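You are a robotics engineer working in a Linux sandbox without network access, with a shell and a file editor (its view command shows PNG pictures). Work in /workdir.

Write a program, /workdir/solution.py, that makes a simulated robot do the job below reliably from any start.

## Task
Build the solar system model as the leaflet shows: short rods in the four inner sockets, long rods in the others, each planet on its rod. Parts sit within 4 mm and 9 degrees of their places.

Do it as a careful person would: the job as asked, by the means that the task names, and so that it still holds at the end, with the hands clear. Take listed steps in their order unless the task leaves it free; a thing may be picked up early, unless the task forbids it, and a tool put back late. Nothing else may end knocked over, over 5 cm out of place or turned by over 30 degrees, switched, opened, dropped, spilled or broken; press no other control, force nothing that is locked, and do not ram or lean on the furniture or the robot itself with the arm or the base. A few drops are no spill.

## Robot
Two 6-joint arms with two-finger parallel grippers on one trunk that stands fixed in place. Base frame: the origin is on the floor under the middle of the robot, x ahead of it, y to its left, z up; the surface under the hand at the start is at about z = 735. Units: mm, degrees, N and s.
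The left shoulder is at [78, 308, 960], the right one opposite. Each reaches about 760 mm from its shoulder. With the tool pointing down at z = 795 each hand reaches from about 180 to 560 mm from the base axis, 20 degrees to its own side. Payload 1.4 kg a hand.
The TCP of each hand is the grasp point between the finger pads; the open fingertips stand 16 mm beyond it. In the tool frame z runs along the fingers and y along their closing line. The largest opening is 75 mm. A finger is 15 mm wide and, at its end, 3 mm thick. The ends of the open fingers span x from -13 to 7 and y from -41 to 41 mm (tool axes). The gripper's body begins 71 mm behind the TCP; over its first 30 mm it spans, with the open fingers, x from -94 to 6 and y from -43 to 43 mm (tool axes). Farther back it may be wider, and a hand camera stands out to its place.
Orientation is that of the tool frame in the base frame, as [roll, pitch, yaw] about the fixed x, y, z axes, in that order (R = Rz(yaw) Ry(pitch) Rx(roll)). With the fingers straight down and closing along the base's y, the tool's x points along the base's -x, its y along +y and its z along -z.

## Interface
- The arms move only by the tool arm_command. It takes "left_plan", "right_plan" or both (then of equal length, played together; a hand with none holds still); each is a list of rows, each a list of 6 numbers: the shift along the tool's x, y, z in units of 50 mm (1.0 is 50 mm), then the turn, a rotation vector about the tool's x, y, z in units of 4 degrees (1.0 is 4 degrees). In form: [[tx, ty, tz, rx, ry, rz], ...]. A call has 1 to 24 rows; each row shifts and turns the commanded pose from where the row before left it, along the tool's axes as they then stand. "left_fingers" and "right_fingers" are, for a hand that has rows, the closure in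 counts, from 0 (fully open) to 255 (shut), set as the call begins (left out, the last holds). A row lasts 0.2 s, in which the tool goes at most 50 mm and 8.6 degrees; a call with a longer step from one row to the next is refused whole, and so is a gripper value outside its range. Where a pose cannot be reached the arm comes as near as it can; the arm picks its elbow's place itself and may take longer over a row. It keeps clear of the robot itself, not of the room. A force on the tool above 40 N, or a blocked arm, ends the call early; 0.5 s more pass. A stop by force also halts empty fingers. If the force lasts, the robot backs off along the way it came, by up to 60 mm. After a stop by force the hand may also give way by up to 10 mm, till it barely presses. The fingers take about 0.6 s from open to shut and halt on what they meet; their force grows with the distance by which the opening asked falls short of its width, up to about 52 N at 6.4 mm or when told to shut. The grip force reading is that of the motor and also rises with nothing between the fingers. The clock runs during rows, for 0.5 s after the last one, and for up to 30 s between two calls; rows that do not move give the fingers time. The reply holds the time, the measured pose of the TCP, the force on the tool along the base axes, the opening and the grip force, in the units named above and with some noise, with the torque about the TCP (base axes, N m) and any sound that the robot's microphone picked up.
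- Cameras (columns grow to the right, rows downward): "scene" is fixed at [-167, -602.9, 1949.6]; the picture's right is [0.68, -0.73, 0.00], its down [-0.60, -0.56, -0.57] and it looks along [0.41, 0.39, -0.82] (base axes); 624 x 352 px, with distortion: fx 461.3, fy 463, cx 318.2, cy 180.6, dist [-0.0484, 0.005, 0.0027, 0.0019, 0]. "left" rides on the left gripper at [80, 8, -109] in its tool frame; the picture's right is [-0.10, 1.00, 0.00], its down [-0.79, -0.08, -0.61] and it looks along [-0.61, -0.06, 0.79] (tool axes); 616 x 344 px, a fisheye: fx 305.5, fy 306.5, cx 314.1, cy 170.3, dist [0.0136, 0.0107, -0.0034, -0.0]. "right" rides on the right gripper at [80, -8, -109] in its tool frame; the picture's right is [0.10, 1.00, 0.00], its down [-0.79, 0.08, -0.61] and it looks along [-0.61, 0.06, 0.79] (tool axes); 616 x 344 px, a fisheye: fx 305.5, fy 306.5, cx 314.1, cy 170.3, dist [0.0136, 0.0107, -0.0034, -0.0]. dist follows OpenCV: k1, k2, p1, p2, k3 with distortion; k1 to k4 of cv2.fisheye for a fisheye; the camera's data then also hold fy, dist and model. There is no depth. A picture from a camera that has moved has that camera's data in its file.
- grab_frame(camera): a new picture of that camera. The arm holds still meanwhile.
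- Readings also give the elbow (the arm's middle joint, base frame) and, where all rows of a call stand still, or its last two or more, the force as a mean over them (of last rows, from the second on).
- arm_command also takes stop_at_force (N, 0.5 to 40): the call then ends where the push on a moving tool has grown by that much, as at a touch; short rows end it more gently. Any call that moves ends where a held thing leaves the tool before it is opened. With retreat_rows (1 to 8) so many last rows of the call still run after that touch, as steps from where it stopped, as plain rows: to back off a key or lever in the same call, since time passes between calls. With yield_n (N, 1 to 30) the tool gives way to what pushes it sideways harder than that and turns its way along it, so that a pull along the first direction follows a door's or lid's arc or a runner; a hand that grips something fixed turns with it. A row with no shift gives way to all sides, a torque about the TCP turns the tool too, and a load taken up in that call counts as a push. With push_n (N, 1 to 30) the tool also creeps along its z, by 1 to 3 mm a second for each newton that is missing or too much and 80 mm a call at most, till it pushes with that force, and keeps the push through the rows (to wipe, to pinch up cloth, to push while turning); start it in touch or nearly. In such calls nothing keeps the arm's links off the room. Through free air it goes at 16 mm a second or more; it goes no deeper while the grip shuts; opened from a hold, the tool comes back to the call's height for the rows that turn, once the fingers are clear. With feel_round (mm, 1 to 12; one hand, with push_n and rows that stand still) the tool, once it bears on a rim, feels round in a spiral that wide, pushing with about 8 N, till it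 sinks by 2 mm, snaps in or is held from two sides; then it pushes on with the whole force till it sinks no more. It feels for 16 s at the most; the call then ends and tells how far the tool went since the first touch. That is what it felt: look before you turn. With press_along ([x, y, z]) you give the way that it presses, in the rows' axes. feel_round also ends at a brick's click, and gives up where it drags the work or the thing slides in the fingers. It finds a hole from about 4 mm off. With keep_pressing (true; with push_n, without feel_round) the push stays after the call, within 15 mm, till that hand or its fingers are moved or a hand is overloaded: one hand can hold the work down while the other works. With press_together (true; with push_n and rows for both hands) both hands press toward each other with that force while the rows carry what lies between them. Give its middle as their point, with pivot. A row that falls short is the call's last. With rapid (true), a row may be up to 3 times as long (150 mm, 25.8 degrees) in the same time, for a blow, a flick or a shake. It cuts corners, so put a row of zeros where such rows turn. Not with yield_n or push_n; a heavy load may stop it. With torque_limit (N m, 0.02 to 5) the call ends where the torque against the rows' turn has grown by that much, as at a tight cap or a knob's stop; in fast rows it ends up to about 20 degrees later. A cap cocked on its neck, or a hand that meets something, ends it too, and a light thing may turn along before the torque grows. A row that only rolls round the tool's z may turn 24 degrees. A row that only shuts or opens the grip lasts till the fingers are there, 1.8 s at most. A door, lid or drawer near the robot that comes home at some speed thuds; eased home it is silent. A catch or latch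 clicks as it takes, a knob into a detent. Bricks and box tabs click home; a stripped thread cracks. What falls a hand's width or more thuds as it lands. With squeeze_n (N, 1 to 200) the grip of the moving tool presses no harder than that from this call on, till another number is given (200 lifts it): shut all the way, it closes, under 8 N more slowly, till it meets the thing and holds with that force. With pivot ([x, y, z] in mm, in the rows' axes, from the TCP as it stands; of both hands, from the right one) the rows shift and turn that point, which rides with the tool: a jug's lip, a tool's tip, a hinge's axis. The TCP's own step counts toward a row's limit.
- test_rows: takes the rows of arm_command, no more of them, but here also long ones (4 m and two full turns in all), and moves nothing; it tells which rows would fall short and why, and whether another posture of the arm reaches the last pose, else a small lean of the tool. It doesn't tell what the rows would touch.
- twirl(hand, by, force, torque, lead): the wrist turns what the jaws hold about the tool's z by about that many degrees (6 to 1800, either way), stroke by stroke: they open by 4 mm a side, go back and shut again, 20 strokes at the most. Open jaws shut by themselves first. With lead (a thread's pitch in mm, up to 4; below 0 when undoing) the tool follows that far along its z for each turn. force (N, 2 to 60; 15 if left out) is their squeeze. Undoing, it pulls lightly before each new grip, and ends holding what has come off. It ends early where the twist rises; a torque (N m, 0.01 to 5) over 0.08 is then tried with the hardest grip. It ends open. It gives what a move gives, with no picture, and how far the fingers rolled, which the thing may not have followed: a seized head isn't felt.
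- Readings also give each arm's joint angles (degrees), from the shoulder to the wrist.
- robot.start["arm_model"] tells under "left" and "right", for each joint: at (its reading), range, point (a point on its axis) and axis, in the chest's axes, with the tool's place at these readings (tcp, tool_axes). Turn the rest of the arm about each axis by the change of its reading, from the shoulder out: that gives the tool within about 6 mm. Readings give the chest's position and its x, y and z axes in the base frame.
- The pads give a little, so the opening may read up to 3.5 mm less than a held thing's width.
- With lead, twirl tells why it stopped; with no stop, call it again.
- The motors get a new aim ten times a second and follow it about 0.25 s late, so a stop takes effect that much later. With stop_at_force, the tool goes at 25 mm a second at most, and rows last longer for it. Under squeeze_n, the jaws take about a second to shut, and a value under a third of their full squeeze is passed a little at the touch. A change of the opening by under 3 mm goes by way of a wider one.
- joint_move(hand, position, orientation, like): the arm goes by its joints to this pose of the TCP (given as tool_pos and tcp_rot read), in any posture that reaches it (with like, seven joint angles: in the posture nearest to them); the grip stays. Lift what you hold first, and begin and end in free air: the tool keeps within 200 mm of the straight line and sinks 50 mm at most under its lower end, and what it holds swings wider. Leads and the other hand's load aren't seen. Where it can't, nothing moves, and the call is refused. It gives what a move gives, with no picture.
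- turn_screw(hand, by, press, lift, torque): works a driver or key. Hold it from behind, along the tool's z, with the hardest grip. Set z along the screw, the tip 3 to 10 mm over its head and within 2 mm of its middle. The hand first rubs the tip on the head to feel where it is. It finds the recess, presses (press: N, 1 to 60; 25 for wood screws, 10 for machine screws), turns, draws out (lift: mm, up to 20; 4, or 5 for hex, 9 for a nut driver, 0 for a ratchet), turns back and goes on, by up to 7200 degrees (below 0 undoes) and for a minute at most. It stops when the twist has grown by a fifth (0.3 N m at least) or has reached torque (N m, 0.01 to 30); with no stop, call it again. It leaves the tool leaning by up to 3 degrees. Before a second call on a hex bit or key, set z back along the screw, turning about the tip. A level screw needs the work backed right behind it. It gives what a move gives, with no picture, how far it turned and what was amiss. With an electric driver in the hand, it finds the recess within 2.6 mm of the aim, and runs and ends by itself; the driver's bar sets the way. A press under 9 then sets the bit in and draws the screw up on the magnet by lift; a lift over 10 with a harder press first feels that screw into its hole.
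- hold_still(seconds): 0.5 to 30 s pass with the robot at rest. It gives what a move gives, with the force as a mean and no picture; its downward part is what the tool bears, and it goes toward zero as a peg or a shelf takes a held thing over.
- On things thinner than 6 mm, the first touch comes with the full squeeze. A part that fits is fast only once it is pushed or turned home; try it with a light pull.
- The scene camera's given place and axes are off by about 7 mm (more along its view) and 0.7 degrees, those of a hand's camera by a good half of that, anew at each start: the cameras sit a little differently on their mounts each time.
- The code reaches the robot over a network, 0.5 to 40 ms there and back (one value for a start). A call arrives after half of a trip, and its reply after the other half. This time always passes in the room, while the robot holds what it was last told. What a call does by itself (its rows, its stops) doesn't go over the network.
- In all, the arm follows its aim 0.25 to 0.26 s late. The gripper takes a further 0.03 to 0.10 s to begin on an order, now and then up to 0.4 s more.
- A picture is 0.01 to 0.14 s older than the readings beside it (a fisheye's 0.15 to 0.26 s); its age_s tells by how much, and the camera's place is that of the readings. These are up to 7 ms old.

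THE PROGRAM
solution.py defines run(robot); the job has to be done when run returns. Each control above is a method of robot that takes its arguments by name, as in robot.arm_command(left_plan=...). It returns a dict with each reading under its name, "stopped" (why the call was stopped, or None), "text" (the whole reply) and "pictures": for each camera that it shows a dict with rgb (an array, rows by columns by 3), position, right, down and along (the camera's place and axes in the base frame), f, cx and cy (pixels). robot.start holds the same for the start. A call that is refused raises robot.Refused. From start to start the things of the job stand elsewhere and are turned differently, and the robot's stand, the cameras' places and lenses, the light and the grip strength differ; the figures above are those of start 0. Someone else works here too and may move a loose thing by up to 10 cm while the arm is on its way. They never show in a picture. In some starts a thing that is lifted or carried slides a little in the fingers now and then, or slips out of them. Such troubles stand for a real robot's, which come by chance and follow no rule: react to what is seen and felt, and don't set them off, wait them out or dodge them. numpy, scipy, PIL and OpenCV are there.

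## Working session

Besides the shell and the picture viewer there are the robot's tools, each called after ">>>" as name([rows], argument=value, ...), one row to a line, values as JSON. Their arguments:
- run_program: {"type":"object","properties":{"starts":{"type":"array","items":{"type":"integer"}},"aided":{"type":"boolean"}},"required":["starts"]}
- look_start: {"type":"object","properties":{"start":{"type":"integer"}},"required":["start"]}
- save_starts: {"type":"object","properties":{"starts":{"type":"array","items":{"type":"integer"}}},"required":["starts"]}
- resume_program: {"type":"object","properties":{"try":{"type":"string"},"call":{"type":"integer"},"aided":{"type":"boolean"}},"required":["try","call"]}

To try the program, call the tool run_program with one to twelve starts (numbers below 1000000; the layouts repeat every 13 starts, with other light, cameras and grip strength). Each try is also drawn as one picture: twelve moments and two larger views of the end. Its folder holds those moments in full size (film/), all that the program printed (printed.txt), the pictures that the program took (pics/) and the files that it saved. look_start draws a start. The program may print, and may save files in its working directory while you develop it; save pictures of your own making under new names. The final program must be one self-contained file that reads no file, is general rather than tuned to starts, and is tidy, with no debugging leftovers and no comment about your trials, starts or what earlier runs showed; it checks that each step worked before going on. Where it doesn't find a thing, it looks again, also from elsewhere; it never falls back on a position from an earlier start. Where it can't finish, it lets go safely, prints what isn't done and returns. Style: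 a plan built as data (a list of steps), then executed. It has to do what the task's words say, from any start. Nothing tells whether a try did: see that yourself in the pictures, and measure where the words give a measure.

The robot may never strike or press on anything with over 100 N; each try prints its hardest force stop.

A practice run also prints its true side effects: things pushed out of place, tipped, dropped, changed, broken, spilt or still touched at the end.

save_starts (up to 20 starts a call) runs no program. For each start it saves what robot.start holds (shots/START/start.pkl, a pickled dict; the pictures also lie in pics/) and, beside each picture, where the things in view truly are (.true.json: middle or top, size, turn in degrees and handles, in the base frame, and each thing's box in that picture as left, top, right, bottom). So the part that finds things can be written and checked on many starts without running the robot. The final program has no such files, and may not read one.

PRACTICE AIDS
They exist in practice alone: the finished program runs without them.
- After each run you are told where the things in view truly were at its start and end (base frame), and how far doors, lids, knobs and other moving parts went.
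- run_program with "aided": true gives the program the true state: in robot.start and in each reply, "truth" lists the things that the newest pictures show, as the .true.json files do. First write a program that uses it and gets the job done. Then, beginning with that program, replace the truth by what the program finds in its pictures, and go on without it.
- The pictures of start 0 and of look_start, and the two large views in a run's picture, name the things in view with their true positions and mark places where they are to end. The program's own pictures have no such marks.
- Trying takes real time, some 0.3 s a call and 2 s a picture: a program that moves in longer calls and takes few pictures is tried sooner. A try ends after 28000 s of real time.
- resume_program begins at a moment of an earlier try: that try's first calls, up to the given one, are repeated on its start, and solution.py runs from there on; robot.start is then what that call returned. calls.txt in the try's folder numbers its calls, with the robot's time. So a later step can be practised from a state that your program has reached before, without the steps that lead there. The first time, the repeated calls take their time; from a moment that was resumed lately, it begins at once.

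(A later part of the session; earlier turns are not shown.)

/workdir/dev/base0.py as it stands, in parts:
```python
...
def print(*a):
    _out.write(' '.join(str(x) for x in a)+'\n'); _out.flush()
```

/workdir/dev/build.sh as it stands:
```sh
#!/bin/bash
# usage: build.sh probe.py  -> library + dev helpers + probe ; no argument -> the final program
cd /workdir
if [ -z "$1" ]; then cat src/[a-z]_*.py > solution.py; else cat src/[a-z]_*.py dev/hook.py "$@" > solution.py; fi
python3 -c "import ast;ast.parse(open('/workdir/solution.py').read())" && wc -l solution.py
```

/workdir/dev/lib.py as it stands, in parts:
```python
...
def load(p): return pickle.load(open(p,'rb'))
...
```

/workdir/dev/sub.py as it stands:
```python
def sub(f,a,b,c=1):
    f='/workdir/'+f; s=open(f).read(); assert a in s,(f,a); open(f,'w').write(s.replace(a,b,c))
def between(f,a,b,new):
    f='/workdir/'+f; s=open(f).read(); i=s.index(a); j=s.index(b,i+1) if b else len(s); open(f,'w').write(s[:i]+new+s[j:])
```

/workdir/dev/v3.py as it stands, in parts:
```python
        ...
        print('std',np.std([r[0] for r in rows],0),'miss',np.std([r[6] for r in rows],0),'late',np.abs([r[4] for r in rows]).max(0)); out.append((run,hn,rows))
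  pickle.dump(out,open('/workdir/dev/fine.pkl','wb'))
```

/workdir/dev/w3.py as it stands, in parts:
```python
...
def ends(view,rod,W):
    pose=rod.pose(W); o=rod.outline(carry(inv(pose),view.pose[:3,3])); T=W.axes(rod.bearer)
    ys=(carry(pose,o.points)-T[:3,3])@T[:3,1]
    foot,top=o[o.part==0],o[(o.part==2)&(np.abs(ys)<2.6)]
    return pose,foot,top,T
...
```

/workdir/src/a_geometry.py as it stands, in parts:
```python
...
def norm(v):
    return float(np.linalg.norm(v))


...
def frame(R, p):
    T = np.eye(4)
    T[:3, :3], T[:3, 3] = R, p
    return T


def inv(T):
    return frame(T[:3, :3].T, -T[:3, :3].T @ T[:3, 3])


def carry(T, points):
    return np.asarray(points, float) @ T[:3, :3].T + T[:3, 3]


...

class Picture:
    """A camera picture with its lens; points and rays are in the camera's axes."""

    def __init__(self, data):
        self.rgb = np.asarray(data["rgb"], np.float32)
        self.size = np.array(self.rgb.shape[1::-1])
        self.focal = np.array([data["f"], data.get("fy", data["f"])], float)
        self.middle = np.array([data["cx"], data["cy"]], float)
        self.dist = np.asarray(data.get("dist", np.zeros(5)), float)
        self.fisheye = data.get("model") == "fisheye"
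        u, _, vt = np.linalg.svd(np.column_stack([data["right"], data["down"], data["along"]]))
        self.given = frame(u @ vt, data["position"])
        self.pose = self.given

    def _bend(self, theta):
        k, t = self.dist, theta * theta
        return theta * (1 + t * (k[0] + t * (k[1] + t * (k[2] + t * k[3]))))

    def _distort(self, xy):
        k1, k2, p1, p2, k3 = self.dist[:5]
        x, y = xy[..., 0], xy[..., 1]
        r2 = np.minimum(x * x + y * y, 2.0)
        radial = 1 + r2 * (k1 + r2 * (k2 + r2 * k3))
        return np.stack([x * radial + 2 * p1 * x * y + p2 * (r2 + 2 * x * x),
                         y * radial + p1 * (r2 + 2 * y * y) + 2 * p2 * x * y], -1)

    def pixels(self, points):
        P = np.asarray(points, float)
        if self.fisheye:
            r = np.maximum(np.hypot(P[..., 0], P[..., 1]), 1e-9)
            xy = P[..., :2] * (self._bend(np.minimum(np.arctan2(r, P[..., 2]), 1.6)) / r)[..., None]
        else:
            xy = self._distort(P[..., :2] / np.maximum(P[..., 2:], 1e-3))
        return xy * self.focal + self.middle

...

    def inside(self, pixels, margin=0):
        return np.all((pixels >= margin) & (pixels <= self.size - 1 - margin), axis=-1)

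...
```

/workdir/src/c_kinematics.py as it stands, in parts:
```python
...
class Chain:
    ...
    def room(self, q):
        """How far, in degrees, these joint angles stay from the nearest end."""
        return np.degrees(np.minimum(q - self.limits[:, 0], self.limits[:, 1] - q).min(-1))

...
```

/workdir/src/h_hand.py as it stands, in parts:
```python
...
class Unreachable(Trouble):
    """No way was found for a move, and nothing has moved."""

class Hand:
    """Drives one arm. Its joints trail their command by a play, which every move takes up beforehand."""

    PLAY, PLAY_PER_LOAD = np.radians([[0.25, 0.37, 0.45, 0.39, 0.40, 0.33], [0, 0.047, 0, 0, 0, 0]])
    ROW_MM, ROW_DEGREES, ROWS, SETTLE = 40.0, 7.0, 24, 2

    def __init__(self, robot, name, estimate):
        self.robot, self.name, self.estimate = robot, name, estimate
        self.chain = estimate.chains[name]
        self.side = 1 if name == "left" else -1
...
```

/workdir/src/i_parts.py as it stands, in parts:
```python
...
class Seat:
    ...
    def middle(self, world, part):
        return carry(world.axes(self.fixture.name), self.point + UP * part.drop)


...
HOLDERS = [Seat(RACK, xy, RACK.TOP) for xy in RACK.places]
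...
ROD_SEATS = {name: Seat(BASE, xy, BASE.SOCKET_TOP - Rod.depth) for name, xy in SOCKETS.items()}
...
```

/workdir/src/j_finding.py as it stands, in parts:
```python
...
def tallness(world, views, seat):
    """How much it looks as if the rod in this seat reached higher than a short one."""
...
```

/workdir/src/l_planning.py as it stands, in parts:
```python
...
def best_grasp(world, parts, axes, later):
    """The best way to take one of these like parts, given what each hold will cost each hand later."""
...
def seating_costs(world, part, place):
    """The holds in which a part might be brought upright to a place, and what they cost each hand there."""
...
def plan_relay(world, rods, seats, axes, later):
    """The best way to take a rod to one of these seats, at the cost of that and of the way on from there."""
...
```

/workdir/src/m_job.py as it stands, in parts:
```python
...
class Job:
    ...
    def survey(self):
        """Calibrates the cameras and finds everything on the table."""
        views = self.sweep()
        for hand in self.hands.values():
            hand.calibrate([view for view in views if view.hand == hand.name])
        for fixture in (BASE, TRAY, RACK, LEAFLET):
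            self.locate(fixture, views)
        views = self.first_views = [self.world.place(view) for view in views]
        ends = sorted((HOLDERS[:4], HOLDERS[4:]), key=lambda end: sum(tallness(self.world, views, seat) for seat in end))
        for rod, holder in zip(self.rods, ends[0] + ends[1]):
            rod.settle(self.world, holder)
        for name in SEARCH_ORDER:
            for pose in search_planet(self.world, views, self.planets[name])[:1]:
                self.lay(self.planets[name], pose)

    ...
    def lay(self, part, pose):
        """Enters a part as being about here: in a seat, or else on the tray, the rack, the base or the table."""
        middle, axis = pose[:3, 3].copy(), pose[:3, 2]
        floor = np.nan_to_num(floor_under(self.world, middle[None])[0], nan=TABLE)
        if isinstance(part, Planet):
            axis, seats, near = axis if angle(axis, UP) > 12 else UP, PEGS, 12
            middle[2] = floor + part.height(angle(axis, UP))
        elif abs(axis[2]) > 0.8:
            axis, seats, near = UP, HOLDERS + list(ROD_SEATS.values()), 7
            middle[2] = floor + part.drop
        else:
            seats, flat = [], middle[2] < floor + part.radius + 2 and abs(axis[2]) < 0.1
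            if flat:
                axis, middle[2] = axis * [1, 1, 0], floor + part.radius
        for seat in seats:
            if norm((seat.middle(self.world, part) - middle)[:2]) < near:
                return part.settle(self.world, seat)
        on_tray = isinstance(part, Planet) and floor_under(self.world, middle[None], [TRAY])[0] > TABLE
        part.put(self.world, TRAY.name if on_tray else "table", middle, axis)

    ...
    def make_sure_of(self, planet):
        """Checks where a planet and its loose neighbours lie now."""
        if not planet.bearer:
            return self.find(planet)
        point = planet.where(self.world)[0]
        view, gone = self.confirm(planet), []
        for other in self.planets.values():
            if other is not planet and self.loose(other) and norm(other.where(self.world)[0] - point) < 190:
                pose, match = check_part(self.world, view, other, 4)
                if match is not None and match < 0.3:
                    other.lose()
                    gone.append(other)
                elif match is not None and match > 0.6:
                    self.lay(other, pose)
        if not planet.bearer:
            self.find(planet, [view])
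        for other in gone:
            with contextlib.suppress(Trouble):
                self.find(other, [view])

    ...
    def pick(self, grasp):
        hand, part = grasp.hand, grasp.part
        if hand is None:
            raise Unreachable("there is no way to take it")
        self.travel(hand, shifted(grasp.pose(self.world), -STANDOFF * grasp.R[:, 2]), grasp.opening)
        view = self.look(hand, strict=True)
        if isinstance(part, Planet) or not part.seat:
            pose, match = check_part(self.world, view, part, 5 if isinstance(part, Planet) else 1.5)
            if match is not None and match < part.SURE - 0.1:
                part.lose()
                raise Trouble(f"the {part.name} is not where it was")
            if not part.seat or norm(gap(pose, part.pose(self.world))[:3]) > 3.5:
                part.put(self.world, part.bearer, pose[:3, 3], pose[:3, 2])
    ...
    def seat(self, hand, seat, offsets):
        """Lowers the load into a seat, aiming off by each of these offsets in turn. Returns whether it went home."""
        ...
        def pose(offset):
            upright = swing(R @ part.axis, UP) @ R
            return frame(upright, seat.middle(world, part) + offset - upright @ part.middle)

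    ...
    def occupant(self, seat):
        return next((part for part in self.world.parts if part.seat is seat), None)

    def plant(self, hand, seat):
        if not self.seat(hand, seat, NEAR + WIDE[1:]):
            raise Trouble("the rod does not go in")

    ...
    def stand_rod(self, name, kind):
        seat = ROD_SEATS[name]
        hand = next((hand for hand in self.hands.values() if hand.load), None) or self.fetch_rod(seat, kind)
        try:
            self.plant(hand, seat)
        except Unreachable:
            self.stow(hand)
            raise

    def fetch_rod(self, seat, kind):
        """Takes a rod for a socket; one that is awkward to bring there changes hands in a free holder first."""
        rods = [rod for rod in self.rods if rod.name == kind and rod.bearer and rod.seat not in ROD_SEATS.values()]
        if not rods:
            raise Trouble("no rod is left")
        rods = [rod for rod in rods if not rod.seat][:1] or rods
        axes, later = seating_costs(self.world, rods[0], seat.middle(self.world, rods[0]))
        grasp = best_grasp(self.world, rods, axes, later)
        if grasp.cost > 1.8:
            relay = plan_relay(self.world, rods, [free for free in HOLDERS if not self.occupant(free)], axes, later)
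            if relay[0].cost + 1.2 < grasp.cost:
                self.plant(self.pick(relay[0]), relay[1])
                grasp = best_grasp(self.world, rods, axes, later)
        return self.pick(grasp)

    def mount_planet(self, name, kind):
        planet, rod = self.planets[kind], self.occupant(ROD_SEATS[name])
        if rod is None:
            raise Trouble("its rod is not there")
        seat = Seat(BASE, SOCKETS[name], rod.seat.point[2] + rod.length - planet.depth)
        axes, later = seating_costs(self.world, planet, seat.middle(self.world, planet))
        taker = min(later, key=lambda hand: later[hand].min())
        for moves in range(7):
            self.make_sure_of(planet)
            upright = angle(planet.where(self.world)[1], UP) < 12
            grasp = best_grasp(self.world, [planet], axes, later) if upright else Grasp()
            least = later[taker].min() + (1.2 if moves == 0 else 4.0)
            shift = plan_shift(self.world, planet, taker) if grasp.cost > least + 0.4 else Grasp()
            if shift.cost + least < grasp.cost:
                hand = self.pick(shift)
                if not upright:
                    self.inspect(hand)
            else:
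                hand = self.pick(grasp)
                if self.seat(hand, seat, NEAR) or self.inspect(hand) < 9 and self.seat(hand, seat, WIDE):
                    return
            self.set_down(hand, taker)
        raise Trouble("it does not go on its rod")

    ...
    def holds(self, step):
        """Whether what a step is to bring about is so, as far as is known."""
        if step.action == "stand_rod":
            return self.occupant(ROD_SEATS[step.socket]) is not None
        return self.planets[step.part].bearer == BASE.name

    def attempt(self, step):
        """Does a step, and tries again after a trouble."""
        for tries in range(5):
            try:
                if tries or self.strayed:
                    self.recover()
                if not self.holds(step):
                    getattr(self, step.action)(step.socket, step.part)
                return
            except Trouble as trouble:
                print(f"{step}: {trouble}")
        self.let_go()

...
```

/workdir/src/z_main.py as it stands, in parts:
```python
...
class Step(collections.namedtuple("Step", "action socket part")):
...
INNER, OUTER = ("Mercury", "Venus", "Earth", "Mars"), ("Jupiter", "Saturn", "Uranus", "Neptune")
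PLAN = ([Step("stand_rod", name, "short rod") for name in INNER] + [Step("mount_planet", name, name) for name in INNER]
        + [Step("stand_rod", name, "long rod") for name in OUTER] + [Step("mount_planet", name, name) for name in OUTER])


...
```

>>> run_program(starts=[0,5,10,12], aided=true)

```text
start 0: the program ran to its end; ended at 800 s after 406 calls; force stops 0; side effects: none; picture: runs/024_start0/film.png
truly, at the start (base frame, mm): solar system base middle [468.0, -73.0, 766.0], turned -87.0 degrees; short rod middle [363.0, 181.0, 773.0], turned -86.0 degrees; small grey planet middle [384.0, -384.0, 754.0], turned -58.0 degrees; short rod middle [367.0, 121.0, 773.0], turned -86.0 degrees; cream planet middle [481.0, -335.0, 766.0], turned -94.0 degrees; short rod middle [422.0, 185.0, 773.0], turned -86.0 degrees; blue and green planet middle [297.0, -435.0, 758.0], turned -39.0 degrees; short rod middle [427.0, 125.0, 773.0], turned -86.0 degrees; red planet middle [336.0, -354.0, 756.0], turned 4.0 degrees; long rod middle [482.0, 189.0, 790.0], turned -86.0 degrees; striped orange planet middle [598.0, -189.0, 760.0], turned -19.0 degrees; long rod middle [487.0, 130.0, 790.0], turned -86.0 degrees; ringed yellow planet middle [486.0, -444.0, 762.0], turned 90.0 degrees; long rod middle [542.0, 194.0, 790.0], turned -86.0 degrees; teal planet middle [282.0, -241.0, 753.0], turned 5.0 degrees; long rod middle [546.0, 134.0, 790.0], turned -86.0 degrees
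truly, at the end (base frame, mm): solar system base middle [465.0, -75.0, 766.0], turned -89.0 degrees; short rod middle [371.0, 191.0, 773.0], turned -87.0 degrees; small grey planet middle [384.0, -384.0, 754.0], turned -58.0 degrees; short rod middle [449.0, -21.0, 783.0], turned -17.0 degrees; cream planet middle [481.0, -335.0, 766.0], turned -94.0 degrees; short rod middle [431.0, 195.0, 773.0], turned -87.0 degrees; blue and green planet middle [297.0, -435.0, 758.0], turned -39.0 degrees; short rod middle [499.0, -154.0, 783.0], turned -47.0 degrees; red planet middle [336.0, -354.0, 756.0], turned 4.0 degrees; long rod middle [568.0, -107.0, 800.0], turned 51.0 degrees; striped orange planet middle [598.0, -189.0, 760.0], turned -19.0 degrees; long rod middle [526.0, 0.0, 800.0], turned -94.0 degrees; ringed yellow planet middle [486.0, -444.0, 762.0], turned 90.0 degrees; long rod middle [551.0, 201.0, 790.0], turned -85.0 degrees; teal planet middle [282.0, -241.0, 753.0], turned 5.0 degrees; long rod middle [554.0, 141.0, 790.0], turned -86.0 degrees
a short rod in the socket of Mercury: the part has left the fingers
a short rod in the socket of Mercury: the hand does not get to the short rod
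a short rod in the socket of Mercury: something is not where it was
a short rod in the socket of Mars: the part has left the fingers
a long rod in the socket of Jupiter: the part has left the fingers
a long rod in the socket of Saturn: the part has left the fingers

start 5: the program ran to its end; ended at 608 s after 257 calls; force stops 0; side effects: none; picture: runs/024_start5/film.png
truly, at the start (base frame, mm): solar system base middle [374.0, -17.0, 766.0], turned -91.0 degrees; short rod middle [301.0, 242.0, 773.0], turned -91.0 degrees; small grey planet middle [282.0, -437.0, 746.0], turned 73.0 degrees; short rod middle [301.0, 182.0, 773.0], turned -91.0 degrees; cream planet middle [415.0, -252.0, 758.0], turned -170.0 degrees; short rod middle [361.0, 242.0, 773.0], turned -91.0 degrees; blue and green planet middle [251.0, -348.0, 758.0], turned -19.0 degrees; short rod middle [361.0, 182.0, 773.0], turned -91.0 degrees; red planet middle [230.0, -257.0, 748.0], turned 143.0 degrees; long rod middle [421.0, 241.0, 790.0], turned -91.0 degrees; striped orange planet middle [509.0, -277.0, 776.0], turned -90.0 degrees; long rod middle [421.0, 181.0, 790.0], turned -91.0 degrees; ringed yellow planet middle [494.0, -445.0, 754.0], turned 169.0 degrees; long rod middle [481.0, 240.0, 790.0], turned -91.0 degrees; teal planet middle [337.0, -258.0, 761.0], turned 6.0 degrees; long rod middle [481.0, 180.0, 790.0], turned -91.0 degrees
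truly, at the end (base frame, mm): solar system base middle [374.0, -17.0, 766.0], turned -91.0 degrees; short rod middle [277.0, 173.0, 747.0], turned -112.0 degrees; small grey planet middle [282.0, -437.0, 746.0], turned 73.0 degrees; short rod middle [301.0, 182.0, 773.0], turned -90.0 degrees; cream planet middle [415.0, -252.0, 758.0], turned -170.0 degrees; short rod middle [361.0, 242.0, 773.0], turned -90.0 degrees; blue and green planet middle [251.0, -348.0, 758.0], turned -19.0 degrees; short rod middle [361.0, 182.0, 773.0], turned -90.0 degrees; red planet middle [230.0, -257.0, 748.0], turned 143.0 degrees; long rod middle [430.0, 52.0, 801.0], turned -40.0 degrees; striped orange planet middle [509.0, -277.0, 776.0], turned -90.0 degrees; long rod middle [421.0, 182.0, 790.0], turned -90.0 degrees; ringed yellow planet middle [494.0, -445.0, 754.0], turned 169.0 degrees; long rod middle [464.0, 101.0, 739.0], turned -114.0 degrees; teal planet middle [337.0, -258.0, 761.0], turned 6.0 degrees; long rod middle [481.0, 181.0, 790.0], turned -90.0 degrees
a short rod in the socket of Mercury: the part has left the fingers
a short rod in the socket of Mercury: there is no way to take it
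a short rod in the socket of Mercury: there is no way to take it
a short rod in the socket of Mercury: there is no way to take it
a short rod in the socket of Mercury: there is no way to take it
a short rod in the socket of Mars: there is no way to take it
a short rod in the socket of Mars: there is no way to take it
a short rod in the socket of Mars: there is no way to take it
a short rod in the socket of Mars: there is no way to take it
a short rod in the socket of Mars: there is no way to take it
a long rod in the socket of Jupiter: the part has left the fingers
a long rod in the socket of Jupiter: stopped in row 9 (left hand): the held thing left the tool; the commanded pose is now the measured one
a long rod in the socket of Saturn: the part has left the fingers
a long rod in the socket of Saturn: the fingers did not close on the long rod
a long rod in the socket of Saturn: there is no way to take it
a long rod in the socket of Saturn: there is no way to take it
a long rod in the socket of Saturn: there is no way to take it

start 10: the program ran to its end; ended at 696 s after 278 calls; force stops 0; side effects: none; picture: runs/024_start10/film.png
truly, at the start (base frame, mm): solar system base middle [409.0, -24.0, 766.0], turned -91.0 degrees; short rod middle [308.0, 253.0, 773.0], turned -94.0 degrees; small grey planet middle [322.0, -444.0, 746.0], turned 78.0 degrees; short rod middle [304.0, 194.0, 773.0], turned -94.0 degrees; cream planet middle [408.0, -214.0, 750.0], turned 67.0 degrees; short rod middle [368.0, 249.0, 773.0], turned -94.0 degrees; blue and green planet middle [255.0, -317.0, 758.0], turned -113.0 degrees; short rod middle [364.0, 189.0, 773.0], turned -94.0 degrees; red planet middle [227.0, -237.0, 748.0], turned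 -147.0 degrees; long rod middle [428.0, 244.0, 790.0], turned -94.0 degrees; striped orange planet middle [526.0, -300.0, 768.0], turned -179.0 degrees; long rod middle [424.0, 185.0, 790.0], turned -94.0 degrees; ringed yellow planet middle [455.0, -459.0, 754.0], turned 167.0 degrees; long rod middle [488.0, 240.0, 790.0], turned -94.0 degrees; teal planet middle [352.0, -301.0, 761.0], turned -137.0 degrees; long rod middle [483.0, 180.0, 790.0], turned -94.0 degrees
truly, at the end (base frame, mm): solar system base middle [409.0, -24.0, 766.0], turned -91.0 degrees; short rod middle [442.0, 118.0, 739.0], turned -113.0 degrees; small grey planet middle [322.0, -444.0, 746.0], turned 78.0 degrees; short rod middle [395.0, 30.0, 783.0], turned -115.0 degrees; cream planet middle [433.0, -196.0, 750.0], turned 68.0 degrees; short rod middle [440.0, -104.0, 783.0], turned 130.0 degrees; blue and green planet middle [255.0, -317.0, 758.0], turned -113.0 degrees; short rod middle [364.0, 189.0, 773.0], turned -94.0 degrees; red planet middle [227.0, -237.0, 748.0], turned -147.0 degrees; long rod middle [457.0, 124.0, 739.0], turned -117.0 degrees; striped orange planet middle [526.0, -300.0, 768.0], turned -179.0 degrees; long rod middle [424.0, 184.0, 790.0], turned -94.0 degrees; ringed yellow planet middle [455.0, -459.0, 754.0], turned 167.0 degrees; long rod middle [488.0, 239.0, 790.0], turned -94.0 degrees; teal planet middle [352.0, -301.0, 761.0], turned -137.0 degrees; long rod middle [483.0, 180.0, 790.0], turned -94.0 degrees
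a short rod in the socket of Mercury: the part has left the fingers
a short rod in the socket of Mercury: the fingers did not close on the short rod
a short rod in the socket of Mercury: the fingers did not close on the short rod
a short rod in the socket of Mars: the part has left the fingers
a long rod in the socket of Jupiter: the part has left the fingers
a long rod in the socket of Jupiter: there is no way to take it
a long rod in the socket of Jupiter: there is no way to take it
a long rod in the socket of Jupiter: there is no way to take it
a long rod in the socket of Jupiter: there is no way to take it
a long rod in the socket of Saturn: there is no way to take it
a long rod in the socket of Saturn: there is no way to take it
a long rod in the socket of Saturn: there is no way to take it
a long rod in the socket of Saturn: there is no way to take it
a long rod in the socket of Saturn: there is no way to take it

start 12: the program ran to its end; ended at 965 s after 516 calls; force stops 0; side effects: none; picture: runs/024_start12/film.png
truly, at the start (base frame, mm): solar system base middle [416.0, 64.0, 766.0], turned -89.0 degrees; short rod middle [311.0, 332.0, 773.0], turned -94.0 degrees; small grey planet middle [237.0, -80.0, 746.0], turned -82.0 degrees; short rod middle [307.0, 273.0, 773.0], turned -94.0 degrees; cream planet middle [456.0, -254.0, 758.0], turned -179.0 degrees; short rod middle [371.0, 328.0, 773.0], turned -94.0 degrees; blue and green planet middle [246.0, -329.0, 750.0], turned -99.0 degrees; short rod middle [367.0, 268.0, 773.0], turned -94.0 degrees; red planet middle [292.0, -154.0, 756.0], turned -26.0 degrees; long rod middle [431.0, 324.0, 790.0], turned -94.0 degrees; striped orange planet middle [576.0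, -106.0, 759.0], turned 142.0 degrees; long rod middle [426.0, 264.0, 790.0], turned -94.0 degrees; ringed yellow planet middle [531.0, -297.0, 762.0], turned -135.0 degrees; long rod middle [490.0, 320.0, 790.0], turned -94.0 degrees; teal planet middle [305.0, -248.0, 761.0], turned -169.0 degrees; long rod middle [486.0, 260.0, 790.0], turned -94.0 degrees
truly, at the end (base frame, mm): solar system base middle [416.0, 64.0, 766.0], turned -89.0 degrees; short rod middle [400.0, 118.0, 783.0], turned 44.0 degrees; small grey planet middle [237.0, -80.0, 746.0], turned -82.0 degrees; short rod middle [306.0, 272.0, 773.0], turned -95.0 degrees; cream planet middle [456.0, -254.0, 758.0], turned -179.0 degrees; short rod middle [371.0, 326.0, 773.0], turned -95.0 degrees; blue and green planet middle [246.0, -329.0, 750.0], turned -99.0 degrees; short rod middle [450.0, -15.0, 783.0], turned 80.0 degrees; red planet middle [292.0, -154.0, 756.0], turned -26.0 degrees; long rod middle [520.0, 33.0, 800.0], turned -86.0 degrees; striped orange planet middle [576.0, -106.0, 759.0], turned 142.0 degrees; long rod middle [426.0, 261.0, 790.0], turned -95.0 degrees; ringed yellow planet middle [531.0, -297.0, 762.0], turned -135.0 degrees; long rod middle [477.0, 140.0, 800.0], turned 82.0 degrees; teal planet middle [305.0, -248.0, 761.0], turned -169.0 degrees; long rod middle [485.0, 256.0, 790.0], turned -95.0 degrees
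a short rod in the socket of Mercury: the part has left the fingers
a short rod in the socket of Mars: the part has left the fingers
a long rod in the socket of Jupiter: the part has left the fingers
a long rod in the socket of Saturn: the part has left the fingers
a long rod in the socket of Saturn: the rod does not go in
a long rod in the socket of Saturn: the rod does not go in
```

```bash
cd /workdir; for s in 0 5; do echo "--- $s"; grep -v "watch\|press from" runs/024_start$s/out.txt | cut -c1-170 | head -90; done
```

```text
--- 0
   0      0  SWEEP 
  16     28  LOCATE base
  16     28  LOCATE tray
  16     28  LOCATE rack
  16     28  LOCATE leaflet
  16     28 SURVEYED {'Mercury': [379.0, -383.0, 753.0], 'Venus': [476.0, -333.0, 765.0], 'Earth': [290.0, -427.0, 757.0], 'Mars': [331.0, -352.0, 755.0], 'Jupiter': [598
  16     28 ===== a short rod in the socket of Mercury
  16     28  PICK short rod left cost 0.4 open 24.0 pitch 23 [366. 126. 773.] rack
  20     61   closed in [1.5 0.8 0.8]
  23     65   TROUBLE in travel the place is out of reach
  24     68  DROP at [409.  61. 842.] 39.547532675691805
  28     77  RECOVER 
  28     77   FIND short rod
  28     77    SWEEP 
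  44    108    rod candidates [312. 124. 737.]88 [328. 111. 734.]86 [ 590. -196.  765.]0 [470. -79. 756.]90
  46    121    check short rod 6 0.72 moved [ 1.   1.9 -0. ] tilt 91 true [310.0, 119.0, 739.0] tilt 90
  46    121    check short rod 3 0.72 moved [0. 0. 0.] tilt 91 true [310.0, 119.0, 739.0] tilt 90
  46    121  PICK short rod right cost 11.3 open 24.0 pitch 38 [313. 126. 739.] table
  50    134   check short rod 1.5 0.48 moved [-0.5 -0.8  0.2] tilt 90 
  52    138    line err [ 4.92 -2.87  7.09] F [5.4 0.7 5.1]
  53    140    line err [1.14 3.7  6.43] F [-2.3 -5.5  5.5]
  53    140   closed in [1.1 3.7 6.4]
  54    142   line err [ -5.82  -0.66 -11.62] F [-1.1 -1.2 -1.2]
  54    142   TROUBLE in pick the hand does not get to the short rod
  54    142  RECOVER 
  54    142  PICK short rod right cost 34.0 open 16.0 pitch 22 [313. 125. 739.] table
  56    148   check short rod 1.5 0.64 moved [-0.9 -0.4 -0.1] tilt 90 
  57    150    line err [-0.06 -1.81 -5.  ] F [-0.9 -8.1  2.2]
  58    152   closed in [-2.   0.1  1.8]
  59    153   press ended 1.5 miss  steps [[4.5, 0.3]] F [0.  4.3 3.9]
  62    156    SECOND LOOK
  64    158   line err [0.33 1.86 3.28] F [-0.7  0.8 -0.4]
  67    167     TROUBLE in look something is not where it was
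  67    167  RECOVER 
  69    171   SWEEP 
  84    198   LOCATE rack
  98    225   press ended 17.1 miss [ 0.7  1.5 17.3] steps [[4.5, 1.1]] F [ 0.2 -1.1  2.6]
 108    239   press ended 16.1 miss [ 1.2  0.8 16.4] steps [[4.5, 2.0], [2.0, 0.5]] F [-0.1 -0.6  2.3]
 117    253   press ended 17.6 miss [-0.2  1.1 17.8] steps [[4.5, 0.8]] F [ 0.5 -1.6  2.8]
 125    265   press ended 15.5 miss [ 2.5  0.8 15.7] steps [[4.5, 2.2], [2.2, 1.1]] F [-1.1  0.1  2.9]
 134    279   press ended 17.6 miss [-2.1  1.6 17.8] steps [[4.5, 0.8]] F [ 0.2 -0.7  1.8]
 150    302   press ended 1.6 miss [2.8 0.5 1.9] steps [[4.5, 3.5], [3.5, 2.9], [2.9, 2.8], [5.0, 3.0], [3.0, 3.3], [3.3, 2.2]] F [-0.7 -1.4  3.8]
 153    306   check short rod 1.5 0.58 moved [-0.2  0.1  2.1] tilt 0 
 153    306  SEAT True
 153    306 ===== a short rod in the socket of Mars
 153    306  PICK short rod right cost 0.6 open 24.0 pitch 30 [436. 136. 773.] rack
 157    315   closed in [-2.   0.1 -1.4]
 160    319   TROUBLE in travel the place is out of reach
 161    322  DROP at [ 501. -102.  853.] 29.82913672698988
 165    330  RECOVER 
 165    330   FIND short rod
 165    330    SWEEP 
 180    356    rod candidates [ 484. -157.  757.]91 [ 472. -172.  758.]87
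 183    378    check short rod 6 0.66 moved [-0.4  1.4 -0.4] tilt 87 
 183    378    check short rod 3 0.66 moved [ 0.1  0.  -0.3] tilt 87 
 183    378  PICK short rod right cost 7.9 open 24.0 pitch 52 [ 484. -156.  756.] table
 185    384   check short rod 1.5 0.3 moved [-0.6  1.2  1.6] tilt 86 
 187    388   closed in [-0.5  0.6 -0.9]
 188    389   press ended -1.9 miss  steps [[4.5, 1.0]] F [-2.9 -1.6  1.1]
 191    393   line err [ 1.89 -1.15  2.13] F [-0.1 -0.2 -1.8]
 203    415   press ended 5.7 miss [0.4 0.2 5.7] steps [[4.5, 4.2], [4.2, 2.7], [2.7, 3.7], [5.0, 1.4], [2.3, 0.9]] F [ 1.1 -0.2  2.9]
 204    418   line err [-1.25 -1.85 -2.66] F [-1.3 -0.1 -1.9]
 220    440   press ended 5.3 miss [ 0.1 -0.   5.3] steps [[4.5, 3.9], [3.9, 2.1], [2.1, 2.9], [5.0, 2.7], [2.8, 0.8]] F [ 0.3 -1.   1.7]
 223    444   check short rod 1.5 0.53 moved [ 0.  -1.1 -0.2] tilt 1 
 223    444  SEAT True
 223    444 ===== a long rod in the socket of Jupiter
 223    444  PICK long rod left cost 0.6 open 24.0 pitch 30 [496. 140. 790.] rack
 228    457   closed in [ 0.7  0.4 -0.5]
 232    463  DROP at [506. 101. 851.] 0.16905452965719353
 236    470  RECOVER 
 236    470   FIND long rod
 236    470    SWEEP 
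 252    502    rod candidates [508. 100. 783.]1 [421. 111. 743.]86 [400. 110. 742.]88
 254    518    check long rod 6 0.78 moved [ 2.8 -2.   0. ] tilt 0 true [504.0, 99.0, 782.0] tilt 0
 254    518    check long rod 3 0.78 moved [ 0.1 -0.1 -0. ] tilt 0 true [504.0, 99.0, 782.0] tilt 0
 254    518  PICK long rod left cost 0.3 open 24.0 pitch 30 [511.  98. 782.] table
 256    521   check long rod 1.5 0.8 moved [ 0.4 -0.8 -0.1] tilt 1 
 258    526   closed in [ 0.6 -0.9 -0.1]
 273    548   press ended 14.9 miss [-0.6 -0.4 14.9] steps [[4.5, 2.5], [2.5, 1.0]] F [0.3 0.4 3.2]
 281    560   press ended 15.5 miss [ 0.3 -0.6 15.5] steps [[4.5, 4.0], [4.0, 0.1]] F [ 2.  -0.5  3.1]
 282    562   line err [ 0.57 -0.87 -2.99] F [-1.1  0.3 -0.9]
 296    583   press ended -0.8 miss [-2.5 -0.8 -0.8] steps [[4.5, 6.7], [5.0, 4.1], [5.0, 3.6], [5.0, 5.0], [4.4, 0.5]] F [ 0.7 -0.3  3.6]
 299    587   check long rod 1.5 0.72 moved [-0.1 -0.1 -0.4] tilt 0 
 299    587  SEAT True
 299    587 ===== a long rod in the socket of Saturn
 299    587  PICK long rod left cost 0.6 open 24.0 pitch 8 [500. 198. 790.] rack
 303    595   closed in [-0.9  0.5 -1.2]
 316    614   press ended -0.9 miss [ 0.1 -0.6 -0.9] steps [[4.5, 4.5], [4.5, 3.2], [3.2, 5.0], [5.0, 4.2], [5.0, 4.8], [4.0, 0.1]] F [ 1.5 -0.2  5. ]
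 319    618   check long rod 1.5 0.68 moved [-0.4  0.9 -0.4] tilt 1 
 319    618  SEAT True
--- 5
   0      0  SWEEP 
  16     30  LOCATE base
  16     30  LOCATE tray
  16     30  LOCATE rack
  16     30  LOCATE leaflet
  16     30 SURVEYED {'Mercury': [275.0, -426.0, 745.0], 'Venus': [413.0, -246.0, 757.0], 'Earth': [246.0, -340.0, 757.0], 'Mars': [225.0, -248.0, 747.0], 'Jupiter': [504
  16     30 ===== a short rod in the socket of Mercury
  16     30  PICK short rod left cost 0.2 open 24.0 pitch 8 [303. 251. 773.] rack
  20     56   closed in [-0.5 -0.3 -0. ]
  23     60   TROUBLE in travel the place is out of reach
  24     64  DROP at [336. 165. 843.] 39.790295961306775
   .. 25 heard: thud
  28     72  RECOVER 
  28     72   FIND short rod
  28     72    SWEEP 
  29     76      travel left [ 290.  470. 1020.] err [-2.11 -3.46 -4.17]
  44    104    rod candidates [276. 179. 747.]91 [277. 178. 747.]92
  46    117    check short rod 6 0.63 moved [ 3.8  4.7 -0.2] tilt 88 true [277.0, 173.0, 747.0] tilt 90
  46    117    check short rod 3 0.63 moved [-0.   0.  -0.3] tilt 88 true [277.0, 173.0, 747.0] tilt 90
  46    117   TROUBLE in pick there is no way to take it
  46    117  RECOVER 
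  46    117   TROUBLE in pick there is no way to take it
  46    117  RECOVER 
  46    117   TROUBLE in pick there is no way to take it
  46    117  RECOVER 
  46    117   TROUBLE in pick there is no way to take it
  46    117  LET_GO 
  46    117 ===== a short rod in the socket of Mars
  46    117   TROUBLE in pick there is no way to take it
  46    117  RECOVER 
  46    117   TROUBLE in pick there is no way to take it
  46    117  RECOVER 
  46    117   TROUBLE in pick there is no way to take it
  46    117  RECOVER 
  46    117   TROUBLE in pick there is no way to take it
  46    117  RECOVER 
  46    117   TROUBLE in pick there is no way to take it
  46    117  LET_GO 
  46    117 ===== a long rod in the socket of Jupiter
  46    117  PICK long rod left cost 0.0 open 24.0 pitch 15 [424. 248. 790.] rack
  50    133   closed in [-1.2 -1.6  0.2]
  54    140  DROP at [427. 194. 852.] 0.3913027074159965
  58    147  RECOVER 
  58    147   FIND long rod
  58    147    SWEEP 
  74    178    rod candidates [442. 289. 738.]90 [442. 307. 740.]84 [440. 275. 747.]89
  76    196    check long rod 6 0.72 moved [ 0.3 -0.7 -0.2] tilt 88 true [435.0, 281.0, 745.0] tilt 97
  76    196    check long rod 3 0.69 moved [ 0.  -0.2 -0.1] tilt 88 true [435.0, 281.0, 745.0] tilt 97
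  76    196  PICK long rod left cost 9.4 open 24.0 pitch 30 [443. 288. 739.] table
  78    202   check long rod 1.5 0.51 moved [-1.2  1.1 -1.4] tilt 91 
  80    207   closed in [0.1 2.1 1.3]
  81    208   press ended 1.4 miss  steps [[4.5, -0.0]] F [-0.4  1.7  5.5]
   !! 85 stopped in row 9 (left hand): the held thing left the tool; the commanded pose is now the measured one
  85    215    TROUBLE in travel stopped in row 9 (left hand): the held thing left the tool; the commanded pose is now the measured o
  85    215  RECOVER 
  86    216   FIND long rod
  86    216    SWEEP 
 102    247    rod candidates [426. 311. 738.]91 [427. 296. 741.]91 [425. 324. 740.]91
 104    264    check long rod 6 0.57 moved [-0.  -2.4 -0.4] tilt 91 true [419.0, 300.0, 744.0] tilt 96
 104    264    check long rod 3 0.54 moved [-3.7 -3.5 -0.6] tilt 88 true [419.0, 300.0, 744.0] tilt 96
 104    264  PICK long rod left cost 9.4 open 24.0 pitch 45 [422. 306. 739.] table
 106    270   check long rod 1.5 0.52 moved [ 0.6 -0.2  0.4] tilt 91 
 108    275   closed in [ 0.4 -1.1  0.7]
 110    277   press ended -0.6 miss  steps [[4.5, 1.2], [1.2, 0.1]] F [-1.8  0.2  5.1]
 122    300   press ended 14.2 miss [ 0.1  1.6 14.2] steps [[4.5, 3.8], [3.8, 0.4]] F [0.3 0.2 1.2]
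 138    325   press ended 13.4 miss [ 1.6 -0.5 13.4] steps [[4.5, 3.1], [3.1, 0.2]] F [ 0.4 -0.8  3. ]
 154    350   press ended 14.1 miss [-0.1  0.5 14.1] steps [[4.5, 3.9], [3.9, 0.1]] F [-1.2  1.3  2.6]
 174    381   press ended -1.7 miss [ 3.  -0.1 -1.6] steps [[4.5, 3.9], [3.9, 3.5], [5.0, 4.7], [5.0, 6.1], [4.4, 1.6], [1.6, 0.0]] F [-0.4  0.9  2.3]
 177    385   check long rod 1.5 0.43 moved [-2.1  0.8 -0.7] tilt 1 
 177    385  SEAT True
 177    385 ===== a long rod in the socket of Saturn
 177    385  PICK long rod left cost 0.3 open 24.0 pitch 30 [484. 247. 790.] rack
 182    398   closed in [-0.5  0.5  0.4]
 185    402   TROUBLE in travel the place is out of reach
 186    406  DROP at [501.  91. 869.] 44.64450855130797
   .. 187 heard: thud
 190    415  RECOVER 
 190    415   FIND long rod
 190    415    SWEEP 
 206    447    rod candidates [432.  59. 799.]3
 209    472    check long rod 6 0.54 moved [ 3.   1.7 -0.1] tilt 0 true [430.0, 52.0, 801.0] tilt 5
 209    472    check long rod 3 None moved [0. 0. 0.] tilt 0 true [430.0, 52.0, 801.0] tilt 5
 209    472    SWEEP 
 224    500    rod candidates [431.  59. 799.]3 [ 186. -120.  781.]2 [ 182. -147.  782.]2 [270. 187. 794.]1 [265. 189. 741.]95
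 226    520    check long rod 6 0.59 moved [7.8 0.8 0.2] tilt 2 true [430.0, 52.0, 801.0] tilt 5
 226    520    check long rod 3 None moved [0. 0. 0.] tilt 0 true [430.0, 52.0, 801.0] tilt 5
 228    525    check long rod 6 0.44 moved [ 3.4 -3.3  0.3] tilt 1 true [430.0, 52.0, 801.0] tilt 5
 228    525    check long rod 3 0.45 moved [ 0.1 -0.1  0.2] tilt 1 true [430.0, 52.0, 801.0] tilt 5
 228    525  PICK long rod right cost 1.2 open 24.0 pitch 0 [ 189. -123.  782.] table
 231    534   check long rod 1.5 None moved [0. 0. 0.] tilt 0 
```

```bash
cd /workdir/dev; cat sub.py; cat > /tmp/e1.py <<'EOF'
import sys; sys.path.insert(0,'/workdir/dev')
from sub import *
sub('src/m_job.py','''        rods = [rod for rod in rods if not rod.seat][:1] or rods
        axes, later = seating_costs(self.world, rods[0], seat.middle(self.world, rods[0]))
        grasp = best_grasp(self.world, rods, axes, later)
''','''        axes, later = seating_costs(self.world, rods[0], seat.middle(self.world, rods[0]))
        rods = [rod for rod in rods if not rod.seat and best_grasp(self.world, [rod], axes, later).hand][:1] or rods
        grasp = best_grasp(self.world, rods, axes, later)
''')
sub('src/m_job.py','''            if norm((seat.middle(self.world, part) - middle)[:2]) < near:
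''','''            if norm((seat.middle(self.world, part) - middle)[:2]) < near and self.occupant(seat) in (None, part):
''')
EOF
grep -n "def seating_costs" -A8 ../src/l_planning.py | head -12
```

```text
def sub(f,a,b,c=1):
    f='/workdir/'+f; s=open(f).read(); assert a in s,(f,a); open(f,'w').write(s.replace(a,b,c))
def between(f,a,b,new):
    f='/workdir/'+f; s=open(f).read(); i=s.index(a); j=s.index(b,i+1) if b else len(s); open(f,'w').write(s[:i]+new+s[j:])
200:def seating_costs(world, part, place):
201-    """The holds in which a part might be brought upright to a place, and what they cost each hand there."""
202-    axes, lean, side = hold_axes(part, np.arange(-60, 76, 7.5))
203-    middles = np.array([part.held_middle(axis) for axis in axes])
204-    costs = ((lean - 10) / 50) ** 2 + (np.maximum(lean - 25, 0) / 14) ** 2 + np.abs(side) / 12
205-    return axes, {hand: costs + hold_costs(hand, Room(world, [part]), axes, middles, place, UP, opening_for(part),
206-                                           part.hover)[1] for hand in world.hands.values()}
207-
208-
```

```bash
cd /workdir/dev; cat > /tmp/e1.py <<'EOF'
import sys; sys.path.insert(0,'/workdir/dev')
from sub import *
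between('src/m_job.py','    def fetch_rod(','    def mount_planet(','''    def fetch_rod(self, seat, kind):
        """Takes a rod for a socket, a stray one first. One that is awkward to bring there changes hands in a holder."""
        spare = [rod for rod in self.rods if rod.name == kind and rod.bearer and rod.seat not in ROD_SEATS.values()]
        for rods in filter(None, [[rod] for rod in spare if not rod.seat] + [[rod for rod in spare if rod.seat]]):
            axes, later = seating_costs(self.world, rods[0], seat.middle(self.world, rods[0]))
            grasp = best_grasp(self.world, rods, axes, later)
            if grasp.cost > 1.8:
                free = [holder for holder in HOLDERS if not self.occupant(holder)]
                relay, holder = plan_relay(self.world, rods, free, axes, later)
                if relay.cost + 1.2 < grasp.cost:
                    self.plant(self.pick(relay), holder)
                    axes, later = seating_costs(self.world, relay.part, seat.middle(self.world, relay.part))
                    grasp = best_grasp(self.world, rods, axes, later)
            if grasp.hand:
                return self.pick(grasp)
        raise Unreachable("there is no rod that can be taken")

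''')
sub('src/m_job.py','''            if norm((seat.middle(self.world, part) - middle)[:2]) < near:
''','''            if norm((seat.middle(self.world, part) - middle)[:2]) < near and self.occupant(seat) in (None, part):
''')
sub('src/m_job.py','''            return self.occupant(ROD_SEATS[step.socket]) is not None
''','''            return any(rod.name == step.part and rod.seat is ROD_SEATS[step.socket] for rod in self.rods)
''')
sub('src/m_job.py','''        hand = next((hand for hand in self.hands.values() if hand.load), None) or self.fetch_rod(seat, kind)
        try:
''','''        hand = next((hand for hand in self.hands.values() if hand.load and hand.load.name == kind), None)
        hand = hand or self.fetch_rod(seat, kind)
        try:
''')
sub('src/m_job.py','''        hand, part = grasp.hand, grasp.part
        if hand is None:
            raise Unreachable("there is no way to take it")
''','''        hand, part = grasp.hand, grasp.part
        if hand is None or hand.load:
            raise Unreachable("there is no way to take it")
''')
sub('src/m_job.py','''            except Trouble as trouble:
                print(f"{step}: {trouble}")
''','''            except FAULTS as trouble:
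                print(f"{step}: {trouble}")
''')
sub('src/m_job.py','''            with contextlib.suppress(Trouble):
                if isinstance(hand.load, Rod):''','''            with contextlib.suppress(*FAULTS):
                if isinstance(hand.load, Rod):''')
sub('src/h_hand.py','''class Hand:
''','''# A reckoning that breaks down on a poor picture is met like any other trouble.
FAULTS = (Trouble, ArithmeticError, ValueError, cv2.error)


class Hand:
''')
sub('src/z_main.py','except Trouble as trouble','except FAULTS as trouble')
sub('src/z_main.py','suppress(Trouble)','suppress(*FAULTS)')
EOF
python3 /tmp/e1.py; cd ..; grep -n "on_plane\|\.rays(\|_distort\|fisheye" src/*.py | grep -v "^src/a_"; python3 - <<'EOF'
import re,glob
s=''.join(open(f).read() for f in sorted(glob.glob('/workdir/src/[a-z]_*.py')))
names=set(re.findall(r'def (\w+)',s))|set(re.findall(r'\b([A-Z][A-Z_]{2,})\b',s))
print([n for n in names if len(re.findall(r'\b'+n+r'\b',s))<2])
print([(i,len(l)) for i,l in enumerate(s.splitlines()) if len(l)>120])
EOF
grep -ln "on_plane\|\.rays(" dev/*.py
```

```text
['__len__', 'BORDER_REPLICATE', 'INTER_LINEAR', 'on_plane', '__str__', 'MORPH_CLOSE', '__getitem__', 'MORPH_OPEN']
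[(1985, 121), (2353, 121)]
dev/m2.py
```

```bash
cd /workdir/dev; cat > /tmp/e1.py <<'EOF'
import sys; sys.path.insert(0,'/workdir/dev')
from sub import *
between('src/a_geometry.py','class Picture:','    def inside(','''class Picture:
    """A picture of a fisheye camera, with its lens and its pose."""

    def __init__(self, data):
        self.rgb = np.asarray(data["rgb"], np.float32)
        self.size = np.array(self.rgb.shape[1::-1])
        self.focal = np.array([data["f"], data["fy"]], float)
        self.middle = np.array([data["cx"], data["cy"]], float)
        self.dist = np.asarray(data["dist"], float)
        u, _, vt = np.linalg.svd(np.column_stack([data["right"], data["down"], data["along"]]))
        self.given = frame(u @ vt, data["position"])
        self.pose = self.given

    def pixels(self, points):
        """Pixels of points in the camera's axes."""
        P, k = np.asarray(points, float), self.dist
        r = np.maximum(np.hypot(P[..., 0], P[..., 1]), 1e-9)
        theta = np.minimum(np.arctan2(r, P[..., 2]), 1.6)
        t = theta * theta
        bent = theta * (1 + t * (k[0] + t * (k[1] + t * (k[2] + t * k[3]))))
        return P[..., :2] * (bent / r)[..., None] * self.focal + self.middle

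    def project(self, points):
        """Pixels of points of the room."""
        return self.pixels(carry(inv(self.pose), points))

''')
sub('src/m_job.py','''        ends = sorted((HOLDERS[:4], HOLDERS[4:]), key=lambda end: sum(tallness(self.world, views, seat) for seat in end))
        for rod, holder in zip(self.rods, ends[0] + ends[1]):''','''        low, high = sorted((HOLDERS[:4], HOLDERS[4:]),
                           key=lambda end: sum(tallness(self.world, views, seat) for seat in end))
        for rod, holder in zip(self.rods, low + high):''')
sub('src/z_main.py','''PLAN = ([Step("stand_rod", name, "short rod") for name in INNER] + [Step("mount_planet", name, name) for name in INNER]
        + [Step("stand_rod", name, "long rod") for name in OUTER] + [Step("mount_planet", name, name) for name in OUTER])
''','''PLAN = [*(Step("stand_rod", name, "short rod") for name in INNER),
        *(Step("mount_planet", name, name) for name in INNER),
        *(Step("stand_rod", name, "long rod") for name in OUTER),
        *(Step("mount_planet", name, name) for name in OUTER)]
''')
EOF
python3 /tmp/e1.py; cd ..; dev/build.sh dev/spy.py; python3 -c "
import pickle;s=pickle.load(open('shots/0/start.pkl','rb'));print({k:v for k,v in s['pictures']['left'].items() if k!='rgb'})"
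```

```text
2445 solution.py
{'position': array([ 209.9,  428.7, 1128.6]), 'right': array([0.0902, 0.9958, 0.0136]), 'down': array([ 0.7849, -0.0796,  0.6144]), 'along': array([ 0.6129, -0.0447, -0.7888]), 'f': 305.5, 'cx': 314.1, 'cy': 170.3, 'fy': 306.5, 'dist': array([ 0.0136,  0.0107, -0.0034, -0.    ]), 'model': 'fisheye', 'age_s': 0.222}
```

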